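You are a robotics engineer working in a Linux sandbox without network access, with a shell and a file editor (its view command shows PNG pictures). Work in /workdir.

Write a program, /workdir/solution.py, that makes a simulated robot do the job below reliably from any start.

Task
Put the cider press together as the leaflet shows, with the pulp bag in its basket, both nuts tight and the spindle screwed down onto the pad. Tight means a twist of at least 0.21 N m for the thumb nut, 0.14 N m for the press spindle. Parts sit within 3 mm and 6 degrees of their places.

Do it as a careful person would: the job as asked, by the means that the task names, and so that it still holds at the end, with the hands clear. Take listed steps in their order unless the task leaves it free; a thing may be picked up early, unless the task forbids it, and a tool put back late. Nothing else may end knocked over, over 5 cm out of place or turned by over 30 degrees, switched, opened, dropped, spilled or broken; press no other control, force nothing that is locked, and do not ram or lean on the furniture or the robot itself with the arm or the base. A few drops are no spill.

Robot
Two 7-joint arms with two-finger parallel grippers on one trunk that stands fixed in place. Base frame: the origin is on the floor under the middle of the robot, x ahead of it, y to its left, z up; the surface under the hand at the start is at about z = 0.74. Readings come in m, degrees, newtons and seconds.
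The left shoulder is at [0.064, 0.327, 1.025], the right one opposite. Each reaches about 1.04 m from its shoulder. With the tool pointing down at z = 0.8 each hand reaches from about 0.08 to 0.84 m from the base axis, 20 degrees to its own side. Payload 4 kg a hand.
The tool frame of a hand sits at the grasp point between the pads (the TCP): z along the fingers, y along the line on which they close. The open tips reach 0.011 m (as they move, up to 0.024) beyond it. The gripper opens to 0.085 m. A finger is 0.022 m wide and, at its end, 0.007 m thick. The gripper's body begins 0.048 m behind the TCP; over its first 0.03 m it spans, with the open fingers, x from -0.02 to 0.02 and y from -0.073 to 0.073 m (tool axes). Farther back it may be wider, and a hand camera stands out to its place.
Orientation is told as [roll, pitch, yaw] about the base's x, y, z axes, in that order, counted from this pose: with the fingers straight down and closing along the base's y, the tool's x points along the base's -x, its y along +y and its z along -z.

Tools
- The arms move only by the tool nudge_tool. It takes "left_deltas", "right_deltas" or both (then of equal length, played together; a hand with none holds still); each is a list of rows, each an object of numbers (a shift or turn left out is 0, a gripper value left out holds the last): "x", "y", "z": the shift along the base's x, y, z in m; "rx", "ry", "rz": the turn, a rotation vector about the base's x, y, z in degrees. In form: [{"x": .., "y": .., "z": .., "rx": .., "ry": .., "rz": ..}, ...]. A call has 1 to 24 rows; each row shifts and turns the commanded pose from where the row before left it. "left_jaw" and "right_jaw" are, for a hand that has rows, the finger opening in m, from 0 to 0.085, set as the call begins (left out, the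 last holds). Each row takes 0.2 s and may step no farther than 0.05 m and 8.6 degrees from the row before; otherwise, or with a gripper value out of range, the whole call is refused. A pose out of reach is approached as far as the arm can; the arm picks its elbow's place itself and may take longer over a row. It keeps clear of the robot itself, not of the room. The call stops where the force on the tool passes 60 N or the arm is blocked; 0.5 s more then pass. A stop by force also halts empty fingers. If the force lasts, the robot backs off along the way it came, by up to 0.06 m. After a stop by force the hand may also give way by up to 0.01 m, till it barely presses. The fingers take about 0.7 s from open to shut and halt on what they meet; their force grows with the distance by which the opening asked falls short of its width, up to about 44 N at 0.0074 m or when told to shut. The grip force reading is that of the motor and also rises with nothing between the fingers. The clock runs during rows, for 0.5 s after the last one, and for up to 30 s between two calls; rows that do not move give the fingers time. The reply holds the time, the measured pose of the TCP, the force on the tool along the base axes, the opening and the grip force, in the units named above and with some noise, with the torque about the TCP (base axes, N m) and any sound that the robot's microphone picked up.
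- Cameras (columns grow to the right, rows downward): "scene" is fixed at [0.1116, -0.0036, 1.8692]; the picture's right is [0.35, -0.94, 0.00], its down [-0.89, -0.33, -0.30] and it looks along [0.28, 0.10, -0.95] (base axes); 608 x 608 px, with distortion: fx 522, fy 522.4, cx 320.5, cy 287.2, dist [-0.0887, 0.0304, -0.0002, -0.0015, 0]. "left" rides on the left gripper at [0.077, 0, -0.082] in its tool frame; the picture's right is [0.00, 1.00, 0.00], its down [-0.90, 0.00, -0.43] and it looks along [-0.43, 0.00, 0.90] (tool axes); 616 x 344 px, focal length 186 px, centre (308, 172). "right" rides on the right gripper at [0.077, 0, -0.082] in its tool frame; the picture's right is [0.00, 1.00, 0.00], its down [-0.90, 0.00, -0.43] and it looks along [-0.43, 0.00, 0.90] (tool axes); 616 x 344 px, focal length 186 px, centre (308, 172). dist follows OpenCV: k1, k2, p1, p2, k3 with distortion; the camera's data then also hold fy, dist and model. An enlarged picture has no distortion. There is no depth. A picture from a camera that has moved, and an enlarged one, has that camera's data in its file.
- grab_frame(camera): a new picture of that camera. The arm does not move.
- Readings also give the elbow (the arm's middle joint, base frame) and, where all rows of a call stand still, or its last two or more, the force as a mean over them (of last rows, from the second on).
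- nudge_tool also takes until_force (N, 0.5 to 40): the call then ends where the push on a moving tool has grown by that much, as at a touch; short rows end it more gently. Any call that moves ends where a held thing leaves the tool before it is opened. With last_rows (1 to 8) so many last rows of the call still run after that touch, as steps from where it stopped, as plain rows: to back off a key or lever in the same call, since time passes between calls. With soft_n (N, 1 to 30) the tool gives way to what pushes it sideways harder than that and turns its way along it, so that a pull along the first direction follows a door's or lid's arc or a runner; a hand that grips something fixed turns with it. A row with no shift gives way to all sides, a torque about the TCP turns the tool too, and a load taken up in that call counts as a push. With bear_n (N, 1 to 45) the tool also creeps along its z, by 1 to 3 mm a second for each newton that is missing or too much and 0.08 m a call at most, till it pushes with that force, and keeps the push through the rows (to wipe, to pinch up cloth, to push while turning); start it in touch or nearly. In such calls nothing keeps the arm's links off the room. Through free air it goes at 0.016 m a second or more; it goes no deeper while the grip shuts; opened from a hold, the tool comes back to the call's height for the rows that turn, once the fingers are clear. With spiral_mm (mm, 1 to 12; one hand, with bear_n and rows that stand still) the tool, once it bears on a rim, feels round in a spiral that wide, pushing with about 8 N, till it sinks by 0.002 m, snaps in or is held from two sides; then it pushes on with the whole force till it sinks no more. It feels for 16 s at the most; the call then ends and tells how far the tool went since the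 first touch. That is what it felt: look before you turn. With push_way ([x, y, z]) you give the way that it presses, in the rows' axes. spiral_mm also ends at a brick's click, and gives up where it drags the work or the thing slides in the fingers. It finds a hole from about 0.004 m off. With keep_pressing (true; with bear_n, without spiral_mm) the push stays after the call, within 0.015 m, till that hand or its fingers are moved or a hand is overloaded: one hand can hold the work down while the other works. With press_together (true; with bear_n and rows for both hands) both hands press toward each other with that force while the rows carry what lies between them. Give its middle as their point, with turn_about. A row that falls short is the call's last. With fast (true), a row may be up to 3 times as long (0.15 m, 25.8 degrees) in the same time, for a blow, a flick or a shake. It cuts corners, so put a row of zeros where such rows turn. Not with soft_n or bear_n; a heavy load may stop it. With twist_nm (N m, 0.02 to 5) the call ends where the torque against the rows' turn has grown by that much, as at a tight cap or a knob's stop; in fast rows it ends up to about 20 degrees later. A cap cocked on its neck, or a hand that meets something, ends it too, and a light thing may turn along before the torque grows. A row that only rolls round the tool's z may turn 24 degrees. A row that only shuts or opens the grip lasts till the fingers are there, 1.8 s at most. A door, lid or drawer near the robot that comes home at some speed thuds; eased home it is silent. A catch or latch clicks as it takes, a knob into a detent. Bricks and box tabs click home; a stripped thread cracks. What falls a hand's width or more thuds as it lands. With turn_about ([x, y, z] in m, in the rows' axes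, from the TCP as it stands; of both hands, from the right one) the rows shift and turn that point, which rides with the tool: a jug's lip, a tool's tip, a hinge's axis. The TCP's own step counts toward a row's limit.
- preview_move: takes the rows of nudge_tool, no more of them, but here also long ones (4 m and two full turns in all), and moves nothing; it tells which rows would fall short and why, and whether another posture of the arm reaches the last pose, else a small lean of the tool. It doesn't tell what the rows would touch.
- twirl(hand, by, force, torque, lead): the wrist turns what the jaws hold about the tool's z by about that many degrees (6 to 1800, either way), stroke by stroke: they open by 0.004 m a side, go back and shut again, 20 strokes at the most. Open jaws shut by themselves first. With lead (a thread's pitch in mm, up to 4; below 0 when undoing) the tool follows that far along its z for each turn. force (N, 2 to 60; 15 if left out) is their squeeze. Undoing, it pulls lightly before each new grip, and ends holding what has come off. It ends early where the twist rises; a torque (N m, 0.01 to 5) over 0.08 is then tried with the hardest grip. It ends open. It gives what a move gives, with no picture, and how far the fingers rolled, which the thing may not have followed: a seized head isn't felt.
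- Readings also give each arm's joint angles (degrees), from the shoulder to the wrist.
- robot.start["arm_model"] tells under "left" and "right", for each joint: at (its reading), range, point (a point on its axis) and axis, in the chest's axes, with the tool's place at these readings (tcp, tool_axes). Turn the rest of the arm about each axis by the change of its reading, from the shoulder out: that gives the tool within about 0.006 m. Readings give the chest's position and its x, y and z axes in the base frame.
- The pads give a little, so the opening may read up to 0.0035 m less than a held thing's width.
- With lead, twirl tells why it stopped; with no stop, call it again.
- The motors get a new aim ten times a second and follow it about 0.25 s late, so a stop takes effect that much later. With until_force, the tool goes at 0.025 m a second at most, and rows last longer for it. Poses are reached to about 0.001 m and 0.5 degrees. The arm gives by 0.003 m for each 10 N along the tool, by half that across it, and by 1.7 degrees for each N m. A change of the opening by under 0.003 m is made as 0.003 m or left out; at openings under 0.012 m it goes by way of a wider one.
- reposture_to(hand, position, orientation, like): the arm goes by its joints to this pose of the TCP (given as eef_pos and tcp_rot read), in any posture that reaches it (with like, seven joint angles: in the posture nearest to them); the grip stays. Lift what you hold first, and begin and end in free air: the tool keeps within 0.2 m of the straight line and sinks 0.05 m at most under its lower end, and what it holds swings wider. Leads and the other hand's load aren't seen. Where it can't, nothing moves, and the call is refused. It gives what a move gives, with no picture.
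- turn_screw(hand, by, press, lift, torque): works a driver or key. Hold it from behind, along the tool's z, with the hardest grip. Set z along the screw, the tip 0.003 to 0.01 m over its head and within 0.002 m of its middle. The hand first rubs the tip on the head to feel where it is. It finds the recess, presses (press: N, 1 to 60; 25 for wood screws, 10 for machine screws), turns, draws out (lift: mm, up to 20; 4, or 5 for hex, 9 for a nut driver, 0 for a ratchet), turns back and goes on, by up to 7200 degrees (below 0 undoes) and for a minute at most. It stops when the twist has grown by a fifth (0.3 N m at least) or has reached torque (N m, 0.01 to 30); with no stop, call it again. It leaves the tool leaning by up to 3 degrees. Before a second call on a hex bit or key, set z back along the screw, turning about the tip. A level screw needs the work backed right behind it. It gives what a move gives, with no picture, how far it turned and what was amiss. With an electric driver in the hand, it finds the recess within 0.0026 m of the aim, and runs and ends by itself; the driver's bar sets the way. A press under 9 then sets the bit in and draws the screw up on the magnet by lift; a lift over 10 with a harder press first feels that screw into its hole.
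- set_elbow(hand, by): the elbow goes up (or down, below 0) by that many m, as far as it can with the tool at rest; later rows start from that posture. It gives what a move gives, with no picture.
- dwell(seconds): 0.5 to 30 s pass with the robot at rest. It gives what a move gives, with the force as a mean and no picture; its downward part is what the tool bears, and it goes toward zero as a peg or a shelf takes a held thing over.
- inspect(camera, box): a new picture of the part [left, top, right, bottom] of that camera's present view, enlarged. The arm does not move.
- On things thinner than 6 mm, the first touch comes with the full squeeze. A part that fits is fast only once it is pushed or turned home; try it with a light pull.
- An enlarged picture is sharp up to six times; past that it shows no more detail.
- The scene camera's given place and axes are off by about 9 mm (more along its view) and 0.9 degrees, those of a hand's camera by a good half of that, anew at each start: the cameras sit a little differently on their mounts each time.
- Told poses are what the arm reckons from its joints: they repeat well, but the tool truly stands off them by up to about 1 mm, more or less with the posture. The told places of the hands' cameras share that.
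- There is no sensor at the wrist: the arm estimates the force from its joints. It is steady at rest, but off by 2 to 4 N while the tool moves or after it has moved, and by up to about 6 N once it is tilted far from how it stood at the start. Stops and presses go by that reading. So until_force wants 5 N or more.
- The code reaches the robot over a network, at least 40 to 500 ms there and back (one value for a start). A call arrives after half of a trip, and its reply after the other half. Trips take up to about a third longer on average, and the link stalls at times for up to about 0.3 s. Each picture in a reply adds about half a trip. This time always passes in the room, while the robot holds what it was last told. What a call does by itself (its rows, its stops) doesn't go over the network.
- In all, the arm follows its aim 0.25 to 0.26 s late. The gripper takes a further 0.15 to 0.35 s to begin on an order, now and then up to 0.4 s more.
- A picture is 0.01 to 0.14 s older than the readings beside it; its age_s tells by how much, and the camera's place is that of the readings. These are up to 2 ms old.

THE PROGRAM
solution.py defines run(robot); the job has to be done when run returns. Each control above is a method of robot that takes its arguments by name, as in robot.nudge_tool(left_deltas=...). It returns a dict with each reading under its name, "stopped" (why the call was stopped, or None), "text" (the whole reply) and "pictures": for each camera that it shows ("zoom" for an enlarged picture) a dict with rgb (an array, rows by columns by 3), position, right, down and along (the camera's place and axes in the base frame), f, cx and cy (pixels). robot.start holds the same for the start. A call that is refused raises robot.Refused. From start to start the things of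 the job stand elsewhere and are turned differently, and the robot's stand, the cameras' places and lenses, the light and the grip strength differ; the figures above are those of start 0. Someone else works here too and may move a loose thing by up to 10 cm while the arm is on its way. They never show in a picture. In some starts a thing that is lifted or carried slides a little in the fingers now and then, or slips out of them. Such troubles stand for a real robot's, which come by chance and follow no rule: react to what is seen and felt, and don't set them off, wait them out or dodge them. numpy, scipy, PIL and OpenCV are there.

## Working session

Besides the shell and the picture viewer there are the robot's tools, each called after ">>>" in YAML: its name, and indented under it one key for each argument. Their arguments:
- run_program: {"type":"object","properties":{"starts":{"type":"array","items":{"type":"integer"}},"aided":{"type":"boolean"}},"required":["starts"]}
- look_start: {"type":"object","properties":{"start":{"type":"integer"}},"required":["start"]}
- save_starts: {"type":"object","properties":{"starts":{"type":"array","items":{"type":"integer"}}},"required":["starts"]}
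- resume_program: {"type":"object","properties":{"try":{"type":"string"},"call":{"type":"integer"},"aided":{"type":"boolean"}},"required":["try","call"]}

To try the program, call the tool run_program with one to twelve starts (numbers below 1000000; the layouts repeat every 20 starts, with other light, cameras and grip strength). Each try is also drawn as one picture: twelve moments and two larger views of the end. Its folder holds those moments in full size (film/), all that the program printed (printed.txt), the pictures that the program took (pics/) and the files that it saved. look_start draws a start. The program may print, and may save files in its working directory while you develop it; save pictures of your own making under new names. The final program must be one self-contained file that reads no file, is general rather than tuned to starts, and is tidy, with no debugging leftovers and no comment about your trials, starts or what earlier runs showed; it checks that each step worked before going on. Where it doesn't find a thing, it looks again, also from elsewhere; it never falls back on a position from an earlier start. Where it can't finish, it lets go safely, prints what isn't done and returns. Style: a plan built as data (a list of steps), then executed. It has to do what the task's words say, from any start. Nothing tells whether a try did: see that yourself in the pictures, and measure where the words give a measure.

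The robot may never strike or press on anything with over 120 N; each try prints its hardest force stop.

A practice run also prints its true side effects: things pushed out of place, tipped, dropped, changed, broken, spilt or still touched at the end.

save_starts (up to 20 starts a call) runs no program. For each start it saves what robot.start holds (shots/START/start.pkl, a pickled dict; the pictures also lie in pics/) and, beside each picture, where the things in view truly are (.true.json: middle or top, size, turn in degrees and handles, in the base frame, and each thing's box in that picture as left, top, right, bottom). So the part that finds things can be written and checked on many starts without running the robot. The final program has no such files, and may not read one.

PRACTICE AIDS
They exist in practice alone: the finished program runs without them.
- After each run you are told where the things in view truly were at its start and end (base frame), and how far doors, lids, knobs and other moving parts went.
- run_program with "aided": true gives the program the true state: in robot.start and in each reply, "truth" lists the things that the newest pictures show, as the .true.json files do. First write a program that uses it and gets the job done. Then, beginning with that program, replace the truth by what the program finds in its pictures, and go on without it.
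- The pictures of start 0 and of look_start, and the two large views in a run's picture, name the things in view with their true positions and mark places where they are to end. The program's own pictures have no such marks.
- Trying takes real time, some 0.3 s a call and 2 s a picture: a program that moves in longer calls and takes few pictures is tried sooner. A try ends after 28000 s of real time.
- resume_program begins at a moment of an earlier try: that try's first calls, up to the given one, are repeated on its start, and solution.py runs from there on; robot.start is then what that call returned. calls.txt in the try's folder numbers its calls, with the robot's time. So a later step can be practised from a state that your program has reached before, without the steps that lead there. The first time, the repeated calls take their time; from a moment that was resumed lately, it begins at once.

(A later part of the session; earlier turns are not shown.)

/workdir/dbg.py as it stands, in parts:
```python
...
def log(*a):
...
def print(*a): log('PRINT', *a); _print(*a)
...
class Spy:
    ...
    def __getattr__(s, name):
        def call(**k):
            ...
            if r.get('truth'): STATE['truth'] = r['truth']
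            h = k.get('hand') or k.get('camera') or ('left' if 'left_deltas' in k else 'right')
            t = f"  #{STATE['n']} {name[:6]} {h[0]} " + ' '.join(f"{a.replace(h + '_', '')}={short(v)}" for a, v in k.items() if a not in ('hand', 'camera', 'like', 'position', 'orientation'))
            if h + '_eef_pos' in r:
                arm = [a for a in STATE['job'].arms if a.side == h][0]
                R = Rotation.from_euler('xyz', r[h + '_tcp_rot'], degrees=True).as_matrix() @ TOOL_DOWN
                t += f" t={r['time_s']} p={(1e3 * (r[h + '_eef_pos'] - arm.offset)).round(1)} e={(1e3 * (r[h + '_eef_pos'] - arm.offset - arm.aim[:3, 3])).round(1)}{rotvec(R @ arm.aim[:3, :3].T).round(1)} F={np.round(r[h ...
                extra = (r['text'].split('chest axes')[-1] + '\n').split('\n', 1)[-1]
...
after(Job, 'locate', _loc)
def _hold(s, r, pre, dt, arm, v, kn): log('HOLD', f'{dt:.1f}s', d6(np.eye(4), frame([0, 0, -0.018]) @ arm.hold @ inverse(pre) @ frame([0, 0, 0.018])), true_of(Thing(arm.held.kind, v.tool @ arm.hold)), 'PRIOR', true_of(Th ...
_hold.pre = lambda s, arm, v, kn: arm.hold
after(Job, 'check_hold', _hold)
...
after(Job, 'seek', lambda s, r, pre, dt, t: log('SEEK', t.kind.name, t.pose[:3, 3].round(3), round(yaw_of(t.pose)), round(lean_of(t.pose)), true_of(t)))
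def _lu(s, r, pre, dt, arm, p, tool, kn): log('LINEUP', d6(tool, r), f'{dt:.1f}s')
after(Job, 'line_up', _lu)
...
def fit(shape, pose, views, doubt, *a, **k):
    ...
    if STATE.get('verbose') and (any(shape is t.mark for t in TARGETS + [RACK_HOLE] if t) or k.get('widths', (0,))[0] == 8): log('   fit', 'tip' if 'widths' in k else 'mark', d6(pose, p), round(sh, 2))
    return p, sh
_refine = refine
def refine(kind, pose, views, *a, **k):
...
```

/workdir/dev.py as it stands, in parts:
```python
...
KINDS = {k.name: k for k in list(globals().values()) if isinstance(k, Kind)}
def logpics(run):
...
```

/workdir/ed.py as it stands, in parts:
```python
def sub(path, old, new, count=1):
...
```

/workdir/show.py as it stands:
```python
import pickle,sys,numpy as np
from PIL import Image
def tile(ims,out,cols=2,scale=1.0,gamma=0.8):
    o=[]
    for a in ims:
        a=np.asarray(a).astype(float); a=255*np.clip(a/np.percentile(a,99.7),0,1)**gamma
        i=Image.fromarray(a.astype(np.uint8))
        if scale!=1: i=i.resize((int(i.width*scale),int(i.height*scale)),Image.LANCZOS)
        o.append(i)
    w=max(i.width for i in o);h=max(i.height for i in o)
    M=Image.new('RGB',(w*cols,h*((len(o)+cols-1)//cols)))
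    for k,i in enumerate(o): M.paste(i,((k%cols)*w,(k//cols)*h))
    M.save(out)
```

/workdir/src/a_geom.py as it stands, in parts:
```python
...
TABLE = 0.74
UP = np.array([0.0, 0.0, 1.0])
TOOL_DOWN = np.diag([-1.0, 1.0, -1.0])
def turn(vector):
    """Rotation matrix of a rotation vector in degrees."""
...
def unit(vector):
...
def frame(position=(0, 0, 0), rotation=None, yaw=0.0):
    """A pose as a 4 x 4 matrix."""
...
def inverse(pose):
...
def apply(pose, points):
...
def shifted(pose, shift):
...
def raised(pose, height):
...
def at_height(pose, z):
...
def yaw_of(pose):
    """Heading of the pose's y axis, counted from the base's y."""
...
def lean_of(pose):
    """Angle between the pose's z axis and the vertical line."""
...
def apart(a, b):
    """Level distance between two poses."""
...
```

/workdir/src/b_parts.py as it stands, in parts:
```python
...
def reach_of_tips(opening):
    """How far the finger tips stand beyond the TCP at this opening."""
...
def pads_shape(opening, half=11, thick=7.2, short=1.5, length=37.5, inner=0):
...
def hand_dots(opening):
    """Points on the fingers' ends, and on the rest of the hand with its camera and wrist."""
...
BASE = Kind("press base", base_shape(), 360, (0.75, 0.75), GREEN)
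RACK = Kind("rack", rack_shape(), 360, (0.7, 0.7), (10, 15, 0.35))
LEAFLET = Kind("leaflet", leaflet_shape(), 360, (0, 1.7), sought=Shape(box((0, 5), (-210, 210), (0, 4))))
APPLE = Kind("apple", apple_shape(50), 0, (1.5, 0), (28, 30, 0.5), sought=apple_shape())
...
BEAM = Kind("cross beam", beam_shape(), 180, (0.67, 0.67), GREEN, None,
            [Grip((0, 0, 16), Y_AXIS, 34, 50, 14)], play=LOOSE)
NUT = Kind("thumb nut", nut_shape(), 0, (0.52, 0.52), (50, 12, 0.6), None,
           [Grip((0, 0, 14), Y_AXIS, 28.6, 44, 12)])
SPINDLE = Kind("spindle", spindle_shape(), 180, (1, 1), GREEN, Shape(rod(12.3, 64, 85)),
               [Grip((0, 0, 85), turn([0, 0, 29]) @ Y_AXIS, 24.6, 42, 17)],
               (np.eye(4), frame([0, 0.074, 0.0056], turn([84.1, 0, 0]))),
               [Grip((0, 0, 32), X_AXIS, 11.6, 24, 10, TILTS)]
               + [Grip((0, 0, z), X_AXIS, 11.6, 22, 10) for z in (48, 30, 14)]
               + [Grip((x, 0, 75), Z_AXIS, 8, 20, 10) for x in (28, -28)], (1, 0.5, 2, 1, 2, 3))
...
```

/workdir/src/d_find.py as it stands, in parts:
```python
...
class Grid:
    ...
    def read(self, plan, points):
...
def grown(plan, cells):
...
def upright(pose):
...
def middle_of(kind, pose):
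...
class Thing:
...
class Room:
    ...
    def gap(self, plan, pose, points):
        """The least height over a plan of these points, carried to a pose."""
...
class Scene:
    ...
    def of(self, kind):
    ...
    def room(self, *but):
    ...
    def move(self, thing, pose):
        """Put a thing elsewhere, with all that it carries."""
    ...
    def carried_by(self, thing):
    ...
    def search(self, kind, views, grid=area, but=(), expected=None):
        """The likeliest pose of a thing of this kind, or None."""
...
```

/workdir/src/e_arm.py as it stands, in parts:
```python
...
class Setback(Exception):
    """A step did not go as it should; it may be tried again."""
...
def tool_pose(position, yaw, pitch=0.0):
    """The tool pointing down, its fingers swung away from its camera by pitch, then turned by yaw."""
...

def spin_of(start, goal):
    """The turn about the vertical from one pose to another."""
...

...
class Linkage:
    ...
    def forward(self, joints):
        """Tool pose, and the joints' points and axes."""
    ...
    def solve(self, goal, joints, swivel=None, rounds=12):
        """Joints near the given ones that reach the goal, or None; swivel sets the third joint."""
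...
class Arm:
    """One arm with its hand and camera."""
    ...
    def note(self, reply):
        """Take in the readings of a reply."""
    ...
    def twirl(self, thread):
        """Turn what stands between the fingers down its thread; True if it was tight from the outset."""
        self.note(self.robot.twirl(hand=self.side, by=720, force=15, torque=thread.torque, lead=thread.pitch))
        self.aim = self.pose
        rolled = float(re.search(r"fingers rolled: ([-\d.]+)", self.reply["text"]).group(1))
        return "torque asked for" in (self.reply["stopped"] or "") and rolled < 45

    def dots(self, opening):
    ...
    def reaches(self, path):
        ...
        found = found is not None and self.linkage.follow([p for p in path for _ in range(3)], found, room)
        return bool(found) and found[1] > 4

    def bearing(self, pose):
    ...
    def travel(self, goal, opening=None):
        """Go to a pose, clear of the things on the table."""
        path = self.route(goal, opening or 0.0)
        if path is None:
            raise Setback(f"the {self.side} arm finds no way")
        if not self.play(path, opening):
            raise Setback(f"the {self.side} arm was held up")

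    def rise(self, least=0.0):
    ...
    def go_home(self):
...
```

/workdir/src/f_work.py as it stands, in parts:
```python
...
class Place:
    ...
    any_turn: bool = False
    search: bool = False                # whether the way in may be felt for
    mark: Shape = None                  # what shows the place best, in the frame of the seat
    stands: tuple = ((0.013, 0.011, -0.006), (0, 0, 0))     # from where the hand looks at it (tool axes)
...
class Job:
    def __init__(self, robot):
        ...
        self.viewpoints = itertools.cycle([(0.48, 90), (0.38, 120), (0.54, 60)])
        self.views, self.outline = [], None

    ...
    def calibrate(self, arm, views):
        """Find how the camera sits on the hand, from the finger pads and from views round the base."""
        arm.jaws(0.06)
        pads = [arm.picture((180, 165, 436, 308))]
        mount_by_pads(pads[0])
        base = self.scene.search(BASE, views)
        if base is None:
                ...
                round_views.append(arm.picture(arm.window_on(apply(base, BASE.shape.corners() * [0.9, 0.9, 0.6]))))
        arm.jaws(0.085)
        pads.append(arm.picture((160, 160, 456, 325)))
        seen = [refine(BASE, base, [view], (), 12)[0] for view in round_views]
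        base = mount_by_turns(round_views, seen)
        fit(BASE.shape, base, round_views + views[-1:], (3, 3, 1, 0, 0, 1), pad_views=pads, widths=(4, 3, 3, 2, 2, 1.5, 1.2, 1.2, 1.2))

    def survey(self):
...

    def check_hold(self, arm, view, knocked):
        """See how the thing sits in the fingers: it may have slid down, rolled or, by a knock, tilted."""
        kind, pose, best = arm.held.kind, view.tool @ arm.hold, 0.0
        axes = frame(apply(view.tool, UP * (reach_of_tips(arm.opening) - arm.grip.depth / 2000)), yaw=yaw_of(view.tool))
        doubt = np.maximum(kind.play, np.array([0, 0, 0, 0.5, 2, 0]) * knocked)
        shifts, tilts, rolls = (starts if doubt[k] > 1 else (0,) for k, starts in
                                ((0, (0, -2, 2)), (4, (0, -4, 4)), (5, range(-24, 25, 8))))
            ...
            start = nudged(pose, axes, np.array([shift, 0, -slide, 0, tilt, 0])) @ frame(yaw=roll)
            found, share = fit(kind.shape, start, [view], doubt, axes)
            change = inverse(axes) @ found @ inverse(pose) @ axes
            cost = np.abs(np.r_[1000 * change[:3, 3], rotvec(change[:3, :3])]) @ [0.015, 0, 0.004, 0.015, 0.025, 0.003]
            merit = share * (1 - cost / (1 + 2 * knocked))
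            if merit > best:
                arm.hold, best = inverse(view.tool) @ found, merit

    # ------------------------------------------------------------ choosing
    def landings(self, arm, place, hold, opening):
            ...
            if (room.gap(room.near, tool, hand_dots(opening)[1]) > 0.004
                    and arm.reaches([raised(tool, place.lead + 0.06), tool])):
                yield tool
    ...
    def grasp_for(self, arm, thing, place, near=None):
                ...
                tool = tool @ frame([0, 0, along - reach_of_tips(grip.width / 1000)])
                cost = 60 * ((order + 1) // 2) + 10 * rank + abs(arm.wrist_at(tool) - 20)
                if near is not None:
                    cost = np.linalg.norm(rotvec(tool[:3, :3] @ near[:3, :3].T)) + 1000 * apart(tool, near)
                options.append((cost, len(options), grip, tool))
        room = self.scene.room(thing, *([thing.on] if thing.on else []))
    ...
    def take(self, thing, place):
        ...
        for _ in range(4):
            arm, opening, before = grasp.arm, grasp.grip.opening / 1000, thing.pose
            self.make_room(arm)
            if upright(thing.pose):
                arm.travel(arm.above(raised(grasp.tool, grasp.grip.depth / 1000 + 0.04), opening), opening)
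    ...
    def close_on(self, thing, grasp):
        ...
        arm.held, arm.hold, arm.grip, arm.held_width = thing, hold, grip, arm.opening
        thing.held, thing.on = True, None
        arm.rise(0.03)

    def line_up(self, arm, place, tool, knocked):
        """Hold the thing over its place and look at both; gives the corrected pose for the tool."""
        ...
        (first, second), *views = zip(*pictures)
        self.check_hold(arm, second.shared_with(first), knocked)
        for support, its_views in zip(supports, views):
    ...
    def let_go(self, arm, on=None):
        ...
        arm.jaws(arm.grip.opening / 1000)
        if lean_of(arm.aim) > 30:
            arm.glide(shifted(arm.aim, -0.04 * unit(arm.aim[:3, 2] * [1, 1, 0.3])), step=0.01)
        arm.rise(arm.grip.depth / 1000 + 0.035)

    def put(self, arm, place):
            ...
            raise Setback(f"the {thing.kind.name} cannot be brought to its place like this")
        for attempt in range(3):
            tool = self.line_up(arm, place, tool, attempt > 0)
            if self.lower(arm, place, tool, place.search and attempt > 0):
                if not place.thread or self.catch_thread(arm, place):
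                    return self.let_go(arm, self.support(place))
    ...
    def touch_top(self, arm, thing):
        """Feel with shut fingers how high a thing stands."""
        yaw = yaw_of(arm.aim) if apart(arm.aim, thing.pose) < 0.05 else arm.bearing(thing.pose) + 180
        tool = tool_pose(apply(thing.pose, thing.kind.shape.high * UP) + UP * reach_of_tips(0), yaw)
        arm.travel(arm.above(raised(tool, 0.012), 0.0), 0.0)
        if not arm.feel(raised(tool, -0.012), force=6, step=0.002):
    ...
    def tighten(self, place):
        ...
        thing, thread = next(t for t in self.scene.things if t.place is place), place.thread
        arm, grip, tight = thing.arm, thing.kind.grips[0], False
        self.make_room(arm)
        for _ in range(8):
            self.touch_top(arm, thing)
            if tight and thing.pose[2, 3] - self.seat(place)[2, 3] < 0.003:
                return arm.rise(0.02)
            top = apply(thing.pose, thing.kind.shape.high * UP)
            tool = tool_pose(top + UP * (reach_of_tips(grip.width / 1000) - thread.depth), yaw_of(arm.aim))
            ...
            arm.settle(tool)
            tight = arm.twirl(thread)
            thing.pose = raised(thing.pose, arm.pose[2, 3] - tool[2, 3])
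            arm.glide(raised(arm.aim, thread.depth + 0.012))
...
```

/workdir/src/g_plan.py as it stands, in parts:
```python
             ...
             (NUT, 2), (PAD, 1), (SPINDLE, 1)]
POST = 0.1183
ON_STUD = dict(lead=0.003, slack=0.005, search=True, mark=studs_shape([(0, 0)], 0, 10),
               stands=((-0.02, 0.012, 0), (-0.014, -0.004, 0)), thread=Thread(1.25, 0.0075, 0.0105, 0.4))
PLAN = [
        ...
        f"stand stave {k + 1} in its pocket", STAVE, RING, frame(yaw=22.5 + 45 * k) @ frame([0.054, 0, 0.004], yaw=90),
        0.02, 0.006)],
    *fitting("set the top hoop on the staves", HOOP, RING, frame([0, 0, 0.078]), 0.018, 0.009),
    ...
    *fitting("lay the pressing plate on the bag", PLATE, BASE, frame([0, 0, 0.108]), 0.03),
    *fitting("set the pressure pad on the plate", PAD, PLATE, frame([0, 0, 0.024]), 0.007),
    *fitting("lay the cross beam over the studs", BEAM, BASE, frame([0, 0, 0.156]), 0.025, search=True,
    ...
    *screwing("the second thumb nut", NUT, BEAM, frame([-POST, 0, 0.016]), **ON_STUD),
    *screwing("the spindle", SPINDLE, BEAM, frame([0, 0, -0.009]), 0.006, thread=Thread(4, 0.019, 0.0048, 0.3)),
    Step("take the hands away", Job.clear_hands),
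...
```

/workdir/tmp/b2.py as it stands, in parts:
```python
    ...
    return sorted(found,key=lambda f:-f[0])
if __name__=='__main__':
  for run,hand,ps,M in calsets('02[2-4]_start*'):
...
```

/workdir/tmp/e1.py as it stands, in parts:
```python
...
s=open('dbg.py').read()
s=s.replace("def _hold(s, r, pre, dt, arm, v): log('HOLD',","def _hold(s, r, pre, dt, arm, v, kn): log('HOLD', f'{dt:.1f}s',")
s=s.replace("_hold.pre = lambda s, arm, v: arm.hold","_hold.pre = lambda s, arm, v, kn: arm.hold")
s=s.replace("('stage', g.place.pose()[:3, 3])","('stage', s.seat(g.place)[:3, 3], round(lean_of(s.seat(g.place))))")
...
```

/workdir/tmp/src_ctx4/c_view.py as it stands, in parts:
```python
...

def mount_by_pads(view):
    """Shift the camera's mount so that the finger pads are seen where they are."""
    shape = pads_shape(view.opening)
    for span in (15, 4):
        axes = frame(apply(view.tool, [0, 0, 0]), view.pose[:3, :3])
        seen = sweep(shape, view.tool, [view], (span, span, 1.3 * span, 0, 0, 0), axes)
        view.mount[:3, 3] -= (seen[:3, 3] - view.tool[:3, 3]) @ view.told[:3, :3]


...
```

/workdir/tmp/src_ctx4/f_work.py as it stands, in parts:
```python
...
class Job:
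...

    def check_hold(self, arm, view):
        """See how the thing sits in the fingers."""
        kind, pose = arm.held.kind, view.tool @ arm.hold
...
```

```bash
cd /workdir && cat > tmp/off.py <<'EOF'
from dev import *
import re
class R0:
    class Refused(Exception): pass
    def __init__(s,start): s.start=start
def offjob(run,k):
    sn=pickle.load(open(f'/workdir/runs/{run}/log.pkl','rb'))['snaps'][k]
    job=Job(R0(sn['start'])); sc=job.scene
    sc.fence=sn['fence']; job.outline=sn['outline']; sc.surveyed=True
    T=[s.details[0] if s.details else None for s in PLAN]
    sc.things=[Thing(KINDS[t[0]],t[1]) for t in sn['things']]
    for t,d in zip(sc.things,sn['things']):
        t.on=None if d[2] is None else sc.things[d[2]]; t.place=None if d[3] is None else T[d[3]]; t.arm=None if d[4] is None else job.arms[d[4]]
    for a,d in zip(job.arms,sn['arms']): a.mount[:]=d['mount']; a.offset=d['offset']; a.aim=a.pose=d['aim']
    return job
def lastq(run,side,upto=10**9):
    q=None
    for l in open(f'/workdir/runs/{run}/log.txt'):
        m=re.match(r'#(\d+) \w+ (\w) .* w=([\d.]+) q=\[([^]]*)\]',l)
        if m and m[2]==side[0] and int(m[1])<=upto: q=np.array(m[4].split(),float),float(m[3])/1000
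    return q
def why(arm,goal,opening):
    old=arm.linkage.follow
    def follow(path,joints,room):
        L=arm.linkage
        for i,pose in enumerate(path):
            j=L.solve(pose,joints)
            if j is None: print('   ik fail',i,len(path),pose[:3,3]); return None
            joints=j; m=np.minimum(joints-L.limits[:,0],L.limits[:,1]-joints); pts=L.forward(joints)[1]
            g=room.gap(room.vast,np.eye(4),np.linspace(pts[3],pts[5],6))
            if m.min()<2 or g<0.06: print('   fail',i,len(path),pose[:3,3],joints.round(),m.argmin(),round(g,3)); return None
        return joints,1
    arm.linkage.follow=follow
    r=arm.route(goal,opening); arm.linkage.follow=old
    return r
EOF
cat > tmp/b3.py <<'EOF'
from off import *
job=offjob('024_start13',15); arm=job.arms[1]; arm.joints,arm.opening=lastq('024_start13','right'); print(arm.joints,arm.aim[:3,3],yaw_of(arm.aim), arm.linkage.limits.T)
th=[t for t in job.scene.of(NUT)][0]; g=job.choose(th,PLAN[15].details[0]); goal=arm.above(raised(g.tool,0.052),0.044); print(goal[:3,3],yaw_of(goal))
why(arm,goal,0.044)
for run in ('024_start11','024_start12'):
    job=offjob(run,19); arm=job.arms[0]; arm.joints,arm.opening=lastq(run,'left'); arm.aim=arm.pose=arm.linkage.forward(arm.joints)[0]; print(arm.joints,arm.aim[:3,3],yaw_of(arm.aim),lean_of(arm.aim))
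    th=job.scene.of(SPINDLE)[0]; th.pose=job.seat(RACK_HOLE); th.on=job.scene.of(RACK)[0]
    th.pose=logpics(run)[max(logpics(run))]['things'][-1][1]; th.pose=most_like(RACK_HOLE.entries(job.seat(RACK_HOLE)),th.pose)
    g=job.choose(th,PLAN[19].details[0]); goal=arm.above(raised(g.tool,0.057),0.042); print(goal[:3,3],yaw_of(goal))
    why(arm,goal,0.042)
EOF
./py tmp/b3.py
```

```text
[-38.  11. -24.  89.   5.  81. 104.] [0.3906 0.1115 0.9699] -169.19982546698617 [[-175. -126. -175.    2. -175. -117. -175.]
 [ 175.  126.  175.  145.  175.  117.  175.]]
[ 0.3089 -0.2627  0.8176] 15.000000000000002
   fail 20 29 [ 0.3126 -0.2457  0.9699] [  22.   -0.    4.  122.   -0.   58. -175.] 6 0.525
   fail 23 34 [ 0.3126 -0.2457  1.0199] [  20.   -4.    1.  115.    0.   68. -175.] 6 0.575
   fail 25 38 [ 0.3126 -0.2457  1.0899] [  17.   -6.   -1.  104.   -0.   82. -175.] 6 0.645
[-37.  11. -22.  89.   4.  81. 104.] [0.4196 0.4528 1.079 ] 90.74206007181895 0.2446955656937149
[0.5386 0.3193 0.8949] 88.13809841618583
[-37.  11. -23.  89.   4.  81. 104.] [0.4213 0.447  1.0796] 89.75465622592249 0.35561121254428285
[0.6404 0.3067 0.8949] -141.05296704455924
```

```bash
cd /workdir && cat > tmp/b3.py <<'EOF'
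from off import *
def firstfail(run):
    n=0
    for l in open(f'runs/{run}/log.txt'):
        if l.startswith('#'): n=int(l.split()[0][1:])
        if 'finds no way' in l: return n
job=offjob('024_start13',15); arm=job.arms[1]; arm.joints,arm.opening=lastq('024_start13','right',firstfail('024_start13')); print(arm.joints,arm.aim[:3,3],yaw_of(arm.aim))
th=[t for t in job.scene.of(NUT)][0]; g=job.choose(th,PLAN[15].details[0]); goal=arm.above(raised(g.tool,0.052),0.044); print(goal[:3,3],yaw_of(goal),arm.wrist_at(goal))
why(arm,goal,0.044)
for run in ('024_start11','024_start12'):
    job=offjob(run,19); arm=job.arms[0]; arm.joints,arm.opening=lastq(run,'left',firstfail(run)); arm.aim=arm.pose=arm.linkage.forward(arm.joints)[0]; print(arm.joints,arm.aim[:3,3],yaw_of(arm.aim),lean_of(arm.aim))
    th=job.scene.of(SPINDLE)[0]; th.on=job.scene.of(RACK)[0]
    th.pose=logpics(run)[max(logpics(run))]['things'][-1][1]; th.pose=most_like(RACK_HOLE.entries(job.seat(RACK_HOLE)),th.pose)
    g=job.choose(th,PLAN[19].details[0]); goal=arm.above(raised(g.tool,0.057),0.042); print(goal[:3,3],yaw_of(goal),arm.wrist_at(goal))
    why(arm,goal,0.042)
EOF
./py tmp/b3.py
```

```text
[ 52.  36.  -2.  70.   1.  74. -43.] [0.3906 0.1115 0.9699] -169.19982546698617
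[ 0.3089 -0.2627  0.8176] 15.000000000000002 174.62632018605075
   fail 20 29 [ 0.3126 -0.2457  0.9699] [  53.   -1.   35.  123.    1.   58. -176.] 6 0.525
   fail 23 34 [ 0.3126 -0.2457  1.0199] [  50.   -5.   29.  116.    3.   69. -179.] 6 0.575
   fail 24 38 [ 0.3163 -0.2287  1.0899] [  48.   -6.   24.  104.    3.   82. -174.] 6 0.645
   fail 23 31 [ 0.3089 -0.2627  0.9699] [-11.  -1. -25. 123.  -0.  58. 181.] 6 0.525
   fail 26 36 [ 0.3089 -0.2627  1.0199] [  0.  -5. -14. 116.  -1.  69. 182.] 6 0.575
   fail 28 40 [ 0.3089 -0.2627  1.0899] [  8.  -7.  -6. 105.  -1.  82. 181.] 6 0.645
[ 11.  71.   1.  31.  12. 115.  21.] [0.5823 0.2923 0.8559] 150.24401565826042 39.09599699916658
[0.5386 0.3193 0.8949] 88.13809841618583 85.81888653906998
   fail 0 12 [0.5823 0.2923 0.8754] [ 11.  70.   1.  30.  12. 117.  22.] 5 0.323
   fail 0 17 [0.5823 0.2923 0.8782] [ 11.  70.   1.  30.  12. 117.  22.] 5 0.325
   fail 0 22 [0.5823 0.2923 0.8787] [ 11.  70.   1.  30.  12. 118.  22.] 5 0.325
[ 15.  72. -29.  33.  55. 108.  45.] [0.6533 0.2592 0.8609] 106.23510307317491 39.49528320242207
[0.6404 0.3067 0.8949] -141.05296704455924 -45.82039360854111
   fail 3 17 [0.6515 0.2655 0.8949] [ 14.  74. -30.  17.  51. 118.  43.] 5 0.219
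   fail 3 22 [0.6533 0.2592 0.9449] [ 17.  68. -28.  25.  56. 116.  53.] 5 0.257
   fail 3 27 [0.6533 0.2592 0.9489] [ 17.  68. -28.  24.  56. 117.  53.] 5 0.259
```

```bash
cd /workdir && grep -h -o 'twist_nm=.*' runs/01[3-9]*/log.txt runs/02[0-2]*/log.txt | sed 's/ q=\[[^]]*\]//' | cut -c1-260 | grep STOP | head -5; cat ed.py; cat > tmp/e2.py <<'EOF'
from ed import sub
sub('c', '''def mount_by_pads(view):
    """Shift the camera's mount so that the finger pads are seen where they are."""
    shape = pads_shape(view.opening)
    for span in (15, 4):
        axes = frame(apply(view.tool, [0, 0, 0]), view.pose[:3, :3])
        seen = sweep(shape, view.tool, [view], (span, span, 1.3 * span, 0, 0, 0), axes)
        view.mount[:3, 3] -= (seen[:3, 3] - view.tool[:3, 3]) @ view.told[:3, :3]
''', '''def mount_by_pads(views):
    """Shift the camera's mount so that the finger pads, at several openings, are seen where they are."""
    found = []
    for view, depth in itertools.product(views, range(-20, 21, 4)):
        shape, axes = pads_shape(view.opening), frame(view.tool[:3, 3], view.pose[:3, :3])
        seen = sweep(shape, shifted(view.tool, axes[:3, 2] * depth / 1000), [view], (18, 18, 3, 0, 0, 0), axes)
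        change = inverse(view.tool) @ fit(shape, seen, [view], (2, 2, 2, 0.5, 0.5, 0.5), axes)[0]
        shares = [fit(pads_shape(v.opening), v.tool @ change, [v], (0.3, 0.3, 0.3, 0, 0, 0), widths=(1.5, 1.2))[1]
                  for v in views]
        found.append((sum(shares), change[:3, 3]))
    views[0].mount[:3, 3] -= max(found, key=lambda guess: guess[0])[1] @ MOUNT[:3, :3]
''')
sub('f', '''        arm.jaws(0.06)
        pads = [arm.picture((180, 165, 436, 308))]
        mount_by_pads(pads[0])
''', '''        pads = []
        for opening, window in ((0.085, (160, 160, 456, 325)), (0.06, (180, 165, 436, 308))):
            arm.jaws(opening)
            pads.append(arm.picture(window))
        mount_by_pads(pads)
''')
sub('f', '''        arm.jaws(0.085)
        pads.append(arm.picture((160, 160, 456, 325)))
        seen = [refine(BASE, base, [view], (), 12)[0] for view in round_views]
        base = mount_by_turns(round_views, seen)
        fit(BASE.shape, base, round_views + views[-1:], (3, 3, 1, 0, 0, 1), pad_views=pads, widths=(4, 3, 3, 2, 2, 1.5, 1.2, 1.2, 1.2))
''', '''        if len(round_views) < 2:
            raise Setback(f"the {arm.side} camera cannot get round the press base")
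        base = mount_by_turns(round_views, [refine(BASE, base, [view], (), 12)[0] for view in round_views])
        if fit(BASE.shape, base, round_views + views[-1:], (3, 3, 1, 0, 0, 1), pad_views=pads,
               widths=(4, 3, 3, 2, 2, 1.5, 1.2, 1.2, 1.2))[1] < 0.45:
            raise Setback(f"the {arm.side} camera's views do not agree")
''')
# hold: no knocked mode
sub('f', '''    def check_hold(self, arm, view, knocked):
        """See how the thing sits in the fingers: it may have slid down, rolled or, by a knock, tilted."""''', '''    def check_hold(self, arm, view):
        """See how the thing sits in the fingers: it may have slid down, tilted or rolled."""''')
sub('f', '''        doubt = np.maximum(kind.play, np.array([0, 0, 0, 0.5, 2, 0]) * knocked)
        shifts, tilts, rolls = (starts if doubt[k] > 1''', '''        shifts, tilts, rolls = (starts if kind.play[k] > 1''')
sub('f', "fit(kind.shape, start, [view], doubt, axes)", "fit(kind.shape, start, [view], kind.play, axes)")
sub('f', '''            merit = share * (1 - cost / (1 + 2 * knocked))
            if merit > best:
                arm.hold, best = inverse(view.tool) @ found, merit
''', '''            if share * (1 - cost) > best:
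                arm.hold, best = inverse(view.tool) @ found, share * (1 - cost)
''')
sub('f', "def line_up(self, arm, place, tool, knocked):", "def line_up(self, arm, place, tool):")
sub('f', "second.shared_with(first), knocked)", "second.shared_with(first))")
sub('f', '''        for attempt in range(3):
            tool = self.line_up(arm, place, tool, attempt > 0)
            if self.lower(arm, place, tool, place.search and attempt > 0):
''', '''        for attempt, (x, y) in enumerate(place.aims):
            tool = self.line_up(arm, place, tool)
            if self.lower(arm, place, tool @ frame([x, y, 0]), place.search and attempt > 0):
''')
sub('f', '''    search: bool = False                # whether the way in may be felt for
''', '''    search: bool = False                # whether the way in may be felt for in a spiral
    aims: tuple = ((0, 0),) * 3         # how far beside the place seen each try aims (tool axes)
''')
sub('g', "        0.02, 0.006)],", "        0.02, 0.006, aims=ROUND_ABOUT)],")
sub('g', "frame([0, 0, 0.024]), 0.007),", "frame([0, 0, 0.024]), 0.007, aims=ROUND_ABOUT),")
sub('g', "0.006, thread=Thread(4, 0.019, 0.0048, 0.3)),", "0.006, aims=ROUND_ABOUT,\n              thread=Thread(4, 0.019, 0.0048, 0.3)),")
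sub('g', "POST = 0.1183\n", "POST = 0.1183\nROUND_ABOUT = ((0, 0), (0.0015, 0), (-0.0015, 0), (0, 0.0013), (0, -0.0013))\n")
sub('g', "lean=8,", "lean=9,")
# tightening
sub('e', '''        """Turn what stands between the fingers down its thread; True if it was tight from the outset."""
        self.note(self.robot.twirl(hand=self.side, by=720, force=15, torque=thread.torque, lead=thread.pitch))
        self.aim = self.pose
        rolled = float(re.search(r"fingers rolled: ([-\\d.]+)", self.reply["text"]).group(1))
        return "torque asked for" in (self.reply["stopped"] or "") and rolled < 45
''', '''        """Turn what stands between the fingers down its thread, by two turns at the most."""
        self.note(self.robot.twirl(hand=self.side, by=720, force=15, torque=thread.torque, lead=thread.pitch))
        self.aim = self.pose

    def wrench(self, torque):
        """Turn what stands between the fingers a little way with the hardest grip; True if it resists with this torque."""
        self.jaws(0.0)
        self.play([self.aim @ frame(yaw=yaw) for yaw in range(2, 50, 2)], twist_nm=torque)
        return "twist" in (self.reply["stopped"] or "")
''')
sub('a', "import re\n", "")
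sub('f', '''        arm, grip, tight = thing.arm, thing.kind.grips[0], False
        self.make_room(arm)
        for _ in range(8):
            self.touch_top(arm, thing)
            if tight and thing.pose[2, 3] - self.seat(place)[2, 3] < 0.003:
                return arm.rise(0.02)
''', '''        arm, grip = thing.arm, thing.kind.grips[0]
        self.make_room(arm)
        for _ in range(8):
            self.touch_top(arm, thing)
''')
sub('f', '''            tight = arm.twirl(thread)
''', '''            if thing.pose[2, 3] - self.seat(place)[2, 3] < 0.002 and arm.wrench(thread.torque):
                arm.jaws(grip.opening / 1000)
                return arm.rise(0.03)
            arm.twirl(thread)
''')
sub('f', '''        yaw = yaw_of(arm.aim) if apart(arm.aim, thing.pose) < 0.05 else arm.bearing(thing.pose) + 180
        tool = tool_pose(apply(thing.pose, thing.kind.shape.high * UP) + UP * reach_of_tips(0), yaw)
''', '''        tool = tool_pose(apply(thing.pose, thing.kind.shape.high * UP) + UP * reach_of_tips(0), arm.bearing(thing.pose) + 180)
''')
# planning
sub('e', '''        return bool(found) and found[1] > 4
''', '''        return bool(found) and found[1] > 5 and abs(found[0][6]) < 150
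''')
sub('e', '''        path = self.route(goal, opening or 0.0)
        if path is None:
''', '''        path = self.route(goal, opening or 0.0)
        if path is None:
            self.go_home()
            path = self.route(goal, opening or 0.0)
        if path is None:
''')
sub('e', '''def spin_of(start, goal):''', '''def drawn_back(tool):
    """Where a hand goes after letting go, before it rises: one that leans far must back away."""
    return shifted(tool, -0.04 * unit(tool[:3, 2] * [1, 1, 0.3])) if lean_of(tool) > 30 else tool


def spin_of(start, goal):''')
sub('f', '''        if lean_of(arm.aim) > 30:
            arm.glide(shifted(arm.aim, -0.04 * unit(arm.aim[:3, 2] * [1, 1, 0.3])), step=0.01)
''', '''        if apart(arm.aim, drawn_back(arm.aim)):
            arm.glide(drawn_back(arm.aim), step=0.01)
''')
sub('f', "arm.reaches([raised(tool, place.lead + 0.06), tool])):", "arm.reaches([raised(tool, place.lead + 0.06), tool, raised(drawn_back(tool), 0.08)])):")
sub('f', '''                cost = 60 * ((order + 1) // 2) + 10 * rank + abs(arm.wrist_at(tool) - 20)
''', '''                cost = 60 * ((order + 1) // 2) + 10 * rank + abs(arm.wrist_at(tool) - 20)
                cost += 150 * sum(np.linalg.norm(tool - other) < 0.5 for other in self.failed_grasps)
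                cost -= 15000 * point[2] * upright(thing.pose)
''')
sub('f', "self.views, self.outline = [], None", "self.views, self.outline, self.failed_grasps = [], None, []")
sub('f', '''            arm, opening, before = grasp.arm, grasp.grip.opening / 1000, thing.pose
''', '''            arm, opening, before = grasp.arm, grasp.grip.opening / 1000, thing.pose
            self.failed_grasps.append(grasp.tool)
''')
sub('f', '''        thing.held, thing.on = True, None
''', '''        thing.held, thing.on, self.failed_grasps = True, None, []
''')
s=open('dbg.py').read()
s=s.replace("arm, v, kn): log('HOLD'","arm, v): log('HOLD'").replace("lambda s, arm, v, kn:","lambda s, arm, v:").replace("p, tool, kn): log","p, tool): log")
s=s.replace("    return p, sh\n_refine","    if k.get('pad_views'): log('   calfit', round(sh, 2))\n    return p, sh\n_refine")
open('dbg.py','w').write(s)
EOF
./py tmp/e2.py && ./build.py
```

```text
twist_nm=0.12 t=1048.1 p=[396.6 -46.8 994.2] e=[-0.2 -0.6 1.9][0.3 0.1 171.7] F=[-1 0 0] Tz=0.2 w=25.0 STOP=stopped in row 3 (left hand): the torque grew by the amount asked
twist_nm=0.12 t=1122.5 p=[397. -46.5 988.7] e=[0.4 0.6 1.9][-0.1 -0. 142.9] F=[0 0 0] Tz=0.23 w=25.0 STOP=stopped in row 6 (left hand): the torque grew by the amount asked
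twist_nm=0.22 t=1211.7 p=[397.1 -47.6 981.4] e=[0.2 -0.4 1. ][-0.1 -0.1 0.8] F=[-1 0 -1] Tz=0.08 w=25.0 STOP=stopped in row 24 (left hand): the torque grew by the amount asked
def sub(path, old, new, count=1):
    path = path if '/' in path or path.endswith('.py') else [f for f in __import__('glob').glob('/workdir/src/' + path + '_*.py')][0]
    s = open(path).read()
    assert old in s, (path, old)
    open(path, 'w').write(s.replace(old, new, count))
```

```bash
cd /workdir && ./py -c "
from ed import sub
sub('e','return \"twist\" in (self.reply','return \"torque grew\" in (self.reply')" && ./build.py && nproc && cat > tmp/sim.py <<'EOF'
"""kinematic dry run of the planner on jittered layouts: sim.py SEED0 SEED1"""
from dev import *
import glob,time,traceback
import builtins
class Fake:
    class Refused(Exception): pass
    def __init__(s,start): s.start=start; s.ev=[]; s.width=None; s.n=0
    def bind(s,job):
        s.job=job; s.A={a.side:a for a in job.arms}; s.q={a.side:a.home_joints.copy() for a in job.arms}; s.cmd={a.side:a.home.copy() for a in job.arms}; s.w={a.side:0.085 for a in job.arms}
        for a in job.arms: a.offset=np.zeros(3); a.note(s.reply()); a.aim=a.pose
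    def reply(s,stopped=None):
        r={'stopped':stopped}
        for h in s.q:
            r[h+'_eef_pos']=s.cmd[h][:3,3].copy(); r[h+'_tcp_rot']=Rotation.from_matrix(s.cmd[h][:3,:3]@TOOL_DOWN).as_euler('xyz',degrees=True); r[h+'_joint angles']=s.q[h]; r[h+'_gripper_width']=s.w[h]
        return r
    def nudge_tool(s,**k):
        h='left' if 'left_deltas' in k else 'right'; a=s.A[h]; L=a.linkage; s.n+=1
        if h+'_jaw' in k: s.w[h]=max(k[h+'_jaw'],s.width or 0) if k[h+'_jaw']==0 else k[h+'_jaw']
        assert 1<=len(k[h+'_deltas'])<=24
        for r in k[h+'_deltas']:
            d=np.array([r['x'],r['y'],r['z']]); v=np.array([r['rx'],r['ry'],r['rz']])
            assert np.linalg.norm(d)<=0.05 and np.linalg.norm(v)<=8.6,(d,v)
            p=frame(s.cmd[h][:3,3]+d,turn(v)@s.cmd[h][:3,:3]); q=L.solve(p,s.q[h])
            if q is None or (q<L.limits[:,0]).any() or (q>L.limits[:,1]).any(): s.ev.append(f'short {h} {None if q is None else q.round()}'); continue
            s.cmd[h],s.q[h]=p,q
            room=s.job.scene.room(*s.skip); g=room.gap(room.tight,p,hand_dots(round(s.w[h],3))[1])
            if g<0: s.ev.append(f'hit {g:.3f} {p[:3,3].round(3)}')
        return s.reply()
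    skip=()
    def reposture_to(s,hand,position,orientation,like):
        s.q[hand]=np.array(like); s.cmd[hand]=s.A[hand].home.copy(); return s.reply()
    def twirl(s,**k): return s.reply()
class Dry(Job):
    def locate(s,t,v): pass
    def relocate(s,*a): pass
    def check_hold(s,*a): pass
    def confirm(s,*a): pass
    def look_round(s,arm,thing,*a):
        v=Job.look_round(s,arm,thing,*a)
        if len(v)<2: s.robot.ev.append(f'views {len(v)}')
        return v
    def close_on(s,thing,g):
        s.robot.width=g.grip.width/1000-0.001; s.robot.skip=(thing,); s.log.append(f"{thing.kind.name[-4:]}:{g.arm.side[0]}{round(lean_of(g.tool))}"+('' if g.place.on else 'T')+('R' if g.place is RACK_HOLE else '') if lean_of(g.tool)>1 or not g.place.on or g.place is RACK_HOLE else g.arm.side[0])
        Job.close_on(s,thing,g); s.robot.width=None; s.robot.skip=()
    def line_up(s,arm,place,tool):
        for o in place.stands: arm.travel(arm.above(raised(tool,place.lead+0.015)@frame(o)))
        return tool
    def lower(s,arm,place,tool,search):
        arm.glide(at_height(tool,arm.aim[2,3])); arm.glide(tool); return True
    def catch_thread(s,arm,place):
        n=len(s.robot.ev); th=arm.held; p=th.pose; Job.catch_thread(s,arm,place); th.pose=p; return True
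    def let_go(s,arm,on=None):
        s.robot.skip=(arm.held,); Job.let_go(s,arm,on); s.robot.skip=()
    def touch_top(s,arm,thing):
        thing.pose=s.seat(thing.place); s.robot.skip=(thing,)
        try: Job.touch_top(s,arm,thing)
        except Missing: pass
Arm.picture=lambda s,*a: None
Arm.wrench=lambda s,t: s.play([s.aim@frame(yaw=y) for y in range(2,50,2)]) or True
def layouts():
    out={}
    for d in sorted(glob.glob('runs/02[2-9]_start*')+glob.glob('runs/0[3-9]*_start*')):
        try: sn=pickle.load(open(d+'/log.pkl','rb'))['snaps'][1]
        except Exception: continue
        out[int(d.split('start')[1].split('_')[0])%20]=sn
    return out
def jitter(sc,rng,amount):
    for t in list(sc.things):
        if t.on or t.kind in (LEAFLET,APPLE): continue
        for _ in range(30):
            old=t.pose; c=middle_of(t.kind,old)*[1,1,0]
            spin=rng.uniform(-1,1)*{RACK:20,BEAM:30}.get(t.kind,180)
            new=frame(c+np.r_[rng.uniform(-amount,amount,2),0],yaw=spin)@frame(-c)@old
            if t.kind is SPINDLE: new=frame(middle_of(t.kind,new)*[1,1,0]+UP*TABLE,yaw=rng.uniform(0,360))@t.kind.rests[int(rng.random()<0.7)]
            room=sc.room(t,*sc.carried_by(t)); pts=apply(new,t.kind.dots)
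            if (room.grid.read(grown(room.tight,7),pts)<TABLE+0.002).all() and pts[:,0].min()>0.21: sc.move(t,new); break
if __name__=='__main__':
    import os
    if os.path.exists('tmp/lay.pkl'): LAY=pickle.load(open('tmp/lay.pkl','rb'))
    else: LAY=layouts(); pickle.dump(LAY,open('tmp/lay.pkl','wb'))
    for seed in range(int(sys.argv[1]),int(sys.argv[2])):
        rng=np.random.default_rng(seed); key=sorted(LAY)[seed%len(LAY)]; sn=LAY[key]
        rob=Fake(sn['start']); job=Dry(rob); rob.bind(job); sc=job.scene; job.log=[]
        sc.fence=sn['fence']; job.outline=sn['outline']; sc.surveyed=True
        sc.things=[Thing(KINDS[t[0]],t[1]) for t in sn['things']]
        for t,d in zip(sc.things,sn['things']): t.on=None if d[2] is None else sc.things[d[2]]
        if seed>=len(LAY): jitter(sc,rng,0.05)
        t0=time.time(); res='ok'; notes=[]
        print0=builtins.print; builtins.print=lambda *a: notes.append(' '.join(map(str,a)))
        for k,st in enumerate(PLAN[1:],1):
            n=len(rob.ev)
            try: job.perform(st)
            except Exception as e: res=f'FAIL {k} {e!r}' if isinstance(e,Setback) else traceback.format_exc(); break
            finally:
                if rob.ev[n:]: notes.append(f'[{k}] {len(rob.ev)-n}x {rob.ev[n]}')
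        builtins.print=print0
        print(seed,'L',key,res,f'{time.time()-t0:.0f}s',' '.join(x for x in job.log if len(x)>1),'|'.join(dict.fromkeys(notes))[:400],flush=True)
EOF
OMP_NUM_THREADS=1 timeout 500 ./py tmp/sim.py 0 13
```

```text
2
0 L 0 ok 3s  pad:l8  nut:r8 
1 L 1 ok 3s ring:l16 late:r8 
2 L 2 FAIL 17 Setback('the right arm finds no way') 2s  start the second thumb nut on its thread: the right arm finds no way
3 L 3 ok 3s  start the second thumb nut on its thread: the left arm was held up|[17] 1x short left None
4 L 5 ok 4s ring:l8  nut:r8  nut:r8 ndle:l0T ndle:l45R 
5 L 6 ok 2s  
6 L 7 ok 4s ndle:l0T ndle:l45R 
7 L 8 FAIL 15 Setback('the left arm finds no way') 2s  start the first thumb nut on its thread: the left arm finds no way
8 L 11 ok 3s ndle:l0T ndle:l38R 
9 L 12 ok 4s ndle:l0T ndle:l38R 
10 L 13 ok 5s  nut:r8 ndle:l0T ndle:l38R set the pressure pad on the plate: the left arm was held up|[13] 1x short left None
11 L 14 ok 4s hoop:r8  bag:l8 ndle:l0T ndle:l45R 
12 L 0 ok 3s  pad:l8  nut:r8 
```

```bash
cd /workdir && cat > tmp/b4.py <<'EOF'
import sys
from off import why
import sim, traceback
from sim import *
src=open('tmp/sim.py').read().split("if __name__=='__main__':")[1]
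old=Arm.travel; seen=[0]
def travel(s,goal,opening=None):
    if s.route(goal,opening or 0.0) is None and seen[0]<2:
        seen[0]+=1
        print0=__builtins__.__dict__.get('_p',sys.stdout.write)
        sys.stdout.write(f"NOWAY {s.side} from {s.aim[:3,3]} yaw {yaw_of(s.aim):.0f} q {s.joints.round()} to {goal[:3,3]} yaw {yaw_of(goal):.0f} lean {lean_of(goal):.0f} wrist {s.wrist_at(goal):.0f} held {bool(s.held)} {[f.name for f in traceback.extract_stack()][-4:-1]}\n")
        import builtins; p=builtins.print; builtins.print=lambda *a: sys.stdout.write(' '.join(map(str,a))+'\n'); why(s,goal,opening or 0.0); builtins.print=p
    try: return old(s,goal,opening)
    except Setback as e:
        if 'held up' in str(e): sys.stdout.write(f"HELD {s.side} at {s.aim[:3,3]} q {s.joints.round()} to {goal[:3,3]} yaw {yaw_of(goal):.0f} {[f.name for f in traceback.extract_stack()][-4:-1]}\n")
        raise
Arm.travel=travel
exec('if 1:'+src)
EOF
for s in 2 7 3 10; do ./py tmp/b4.py $s $((s+1)); done
```

```text
NOWAY right from [ 0.5867 -0.0256  0.9691] yaw 162 q [ 29.  45.  -1.  53.   1.  82. -48.] to [ 0.7714 -0.3205  0.8529] yaw 165 lean 0 wrist -20 held False ['fit_part', 'fetch', 'take']
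   ik fail 11 18 [ 0.7572 -0.2978  0.9691]
   ik fail 12 23 [ 0.7288 -0.2524  1.0191]
   fail 10 28 [ 0.6719 -0.1617  1.0891] [ 15.  59.  -0.   1.   0. 120. -32.] 5 0.5
NOWAY right from [ 0.42 -0.45  1.08] yaw -90 q [-39.  11. -25.  89.   5.  81. 104.] to [ 0.7714 -0.3205  0.8176] yaw -105 lean 0 wrist 70 held False ['fit_part', 'fetch', 'take']
   ik fail 12 27 [ 0.7055 -0.3448  1.08  ]
   fail 13 32 [ 0.6616 -0.3609  1.13  ] [ -5.  51. -21.  13.  18. 117.  80.] 5 0.553
   fail 11 37 [ 0.5737 -0.3933  1.2   ] [-14.  35. -24.  30.  15. 116.  84.] 5 0.63
2 L 2 FAIL 17 Setback('the right arm finds no way') 3s  start the second thumb nut on its thread: the right arm finds no way
NOWAY left from [0.42 0.45 1.08] yaw 90 q [-41.  11. -28.  89.   5.  81. 103.] to [0.6804 0.0806 0.8176] yaw 135 lean 0 wrist 19 held False ['fit_part', 'fetch', 'take']
   ik fail 16 29 [0.666  0.1012 1.08  ]
   fail 17 34 [0.637  0.1422 1.13  ] [ 17.  54. -21.   4.  20. 122.  34.] 5 0.46
   fail 14 39 [0.5647 0.2448 1.2   ] [  1.  34. -26.  33.  16. 115.  49.] 5 0.634
NOWAY left from [0.42 0.45 1.08] yaw 90 q [-41.  11. -28.  89.   5.  81. 103.] to [0.6804 0.0806 0.8989] yaw 105 lean 0 wrist 49 held False ['fit_part', 'fetch', 'take']
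   ik fail 15 25 [0.6651 0.1024 1.08  ]
   fail 16 30 [0.6345 0.1458 1.13  ] [ 15.  52. -25.  11.  22. 118.  57.] 5 0.487
   fail 14 35 [0.5732 0.2327 1.2   ] [  3.  37. -28.  28.  19. 117.  64.] 5 0.623
7 L 8 FAIL 15 Setback('the left arm finds no way') 3s  start the first thumb nut on its thread: the left arm finds no way
HELD left at [0.6141 0.039  0.9607] q [ 19.  50. -25.  48.  19.  85.  25.] to [0.6249 0.0162 0.8176] yaw 120 ['fit_part', 'fetch', 'take']
3 L 3 ok 3s  start the second thumb nut on its thread: the left arm was held up|[17] 1x short left None
HELD left at [0.608  0.0363 0.9609] q [ 18.  50. -27.  49.  20.  85.  23.] to [0.6185 0.0133 0.8179] yaw 120 ['fit_part', 'fetch', 'take']
10 L 13 ok 6s  nut:r8 ndle:l0T ndle:l38R set the pressure pad on the plate: the left arm was held up|[13] 1x short left None
```

```bash
cd /workdir && cat > tmp/e3.py <<'EOF'
from ed import sub
sub('e', "for pose in path[(len(path) - 1) % 3::3]:", "for pose in path:")
sub('e', "self.linkage.follow([p for p in path for _ in range(3)], found, room)", "self.linkage.follow(path, found, room)")
sub('e', '''            for extra in (0, 0.05, 0.12):
                heights = (least.clip((ends.min() if self.held else ends.max()) + extra) - slopes).max(1)
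''', '''            floors = [ends.min(), np.linspace(*ends, len(across)), ends.max() + 0.05, ends.max() + 0.12]
            for floor in floors if self.held else floors[1:] + floors[:1]:
                heights = (np.maximum(least, floor) - slopes).max(1)
''')
sub('e', '''        self.points = apply(chest, model["point"])
''', '''        self.limits[3, 0] += 12         # a straight elbow follows a path badly
        self.points = apply(chest, model["point"])
''')
EOF
./py tmp/e3.py; (OMP_NUM_THREADS=1 ./py tmp/sim.py 0 60 > tmp/s1.txt &  OMP_NUM_THREADS=1 ./py tmp/sim.py 60 120 > tmp/s2.txt; wait); cat tmp/s1.txt tmp/s2.txt | grep -c ' ok '; cat tmp/s1.txt tmp/s2.txt | grep -E 'FAIL|: the|: there|\[|Error' | cut -c1-300
```

```text
117
7 L 8 ok 5s ndle:l0T ndle:l38R [19] 29x short left [  38.   27.   10.   81.  175.  -73. -101.]|[20] 2x short left [  39.   25.   12.   73.  175.  -83. -109.]
21 L 12 ok 5s  nut:r8 ndle:l45R [15] 21x short right [  37.   67.    6.   12.    2.  104. -108.]|[16] 5x short right None
26 L 2 FAIL 17 Setback('the thumb nut cannot be brought to its place like this') 43s  nut:r8  nut:r8 [15] 29x short right [ 41.  67. -26.  14.  28. 108.  28.]|[16] 6x short right [ 44.  70. -25.   0.  30. 116.  40.]|start the second thumb nut on its thread: the thumb nut cannot be brought to its pla
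34 L 13 ok 3s  nut:r8 ndle:l45R [15] 32x short right [ 42.  67. -22.  13.  24. 108.  26.]|[16] 6x short right None
36 L 0 FAIL 16 Setback('the right arm finds no way') 6s ring:l8  pad:l8  nut:l24T  nut:r8 [15] 31x short right [ 53.  68.  -2.   8.  10. 104. -94.]|tighten the first thumb nut: the right arm finds no way|[16] 6x short right None
57 L 12 ok 5s ndle:l0T ndle:l38R [19] 11x short left [ 39.  33.   9.  71. 175. -77.  13.]
61 L 1 ok 4s ring:l16 late:r16 ndle:l45R [19] 1x hit -0.006 [0.528 0.391 0.811]
62 L 2 ok 5s  nut:r8  nut:r8 ndle:l45R [15] 32x short right [ 40.  67. -13.  12.  20. 105.  64.]|[16] 5x short right None
63 L 3 ok 6s ring:l8  pad:r8  nut:r8 ndle:l45R [15] 18x short right [  46.   67.    6.   11.    0.  108. -134.]|[16] 6x short right None
72 L 0 ok 5s  pad:l8  nut:r8 ndle:l0T ndle:l45R ndle:l45R start the spindle on its thread: the left arm was held up|[19] 6x short left [  34.   55.   35.  141.   65.   15. -175.]
90 L 7 ok 4s ndle:l0T ndle:l45R [19] 4x short left [  32.   65.   47.   22.  173. -121. -117.]
94 L 13 ok 6s  nut:r8 ndle:l45R [15] 36x short right [ 61.  69. -28.  10.  34. 106.  63.]|[16] 6x short right [ 63.  70. -28.   0.  36. 112.  74.]
96 L 0 ok 8s ring:l8  nut:l16T  nut:r8  nut:r16T [15] 22x short right [  42.   67.    5.   11.   -1.  109. -152.]|[16] 6x short right None
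101 L 6 ok 3s ndle:l38R [19] 22x short left [   8.   68. -105.   69. -107. -111.  182.]|[20] 6x short left [   7.   68. -104.   70. -107. -110.  176.]|[21] 3x short left [   9.   65. -105.   64. -108. -113.  176.]
105 L 12 ok 3s ndle:l0T ndle:l45R [3] 5x short left [ 38.  65.  -7.   7.   7. 108. -63.]
108 L 0 ok 4s ring:l8  pad:l8  nut:l8  nut:r8 ndle:l45R [19] 5x hit -0.003 [0.539 0.41  0.806]
112 L 5 FAIL 19 Setback('there is no way to take the spindle') 16s  nut:r16T start the spindle on its thread: there is no way to take the spindle
117 L 12 ok 5s  nut:r8 ndle:l45R [15] 32x short right [ 35.  68. -30.  13.  34. 107.  41.]|[16] 6x short right [ 38.  70. -29.   0.  36. 115.  53.]
```

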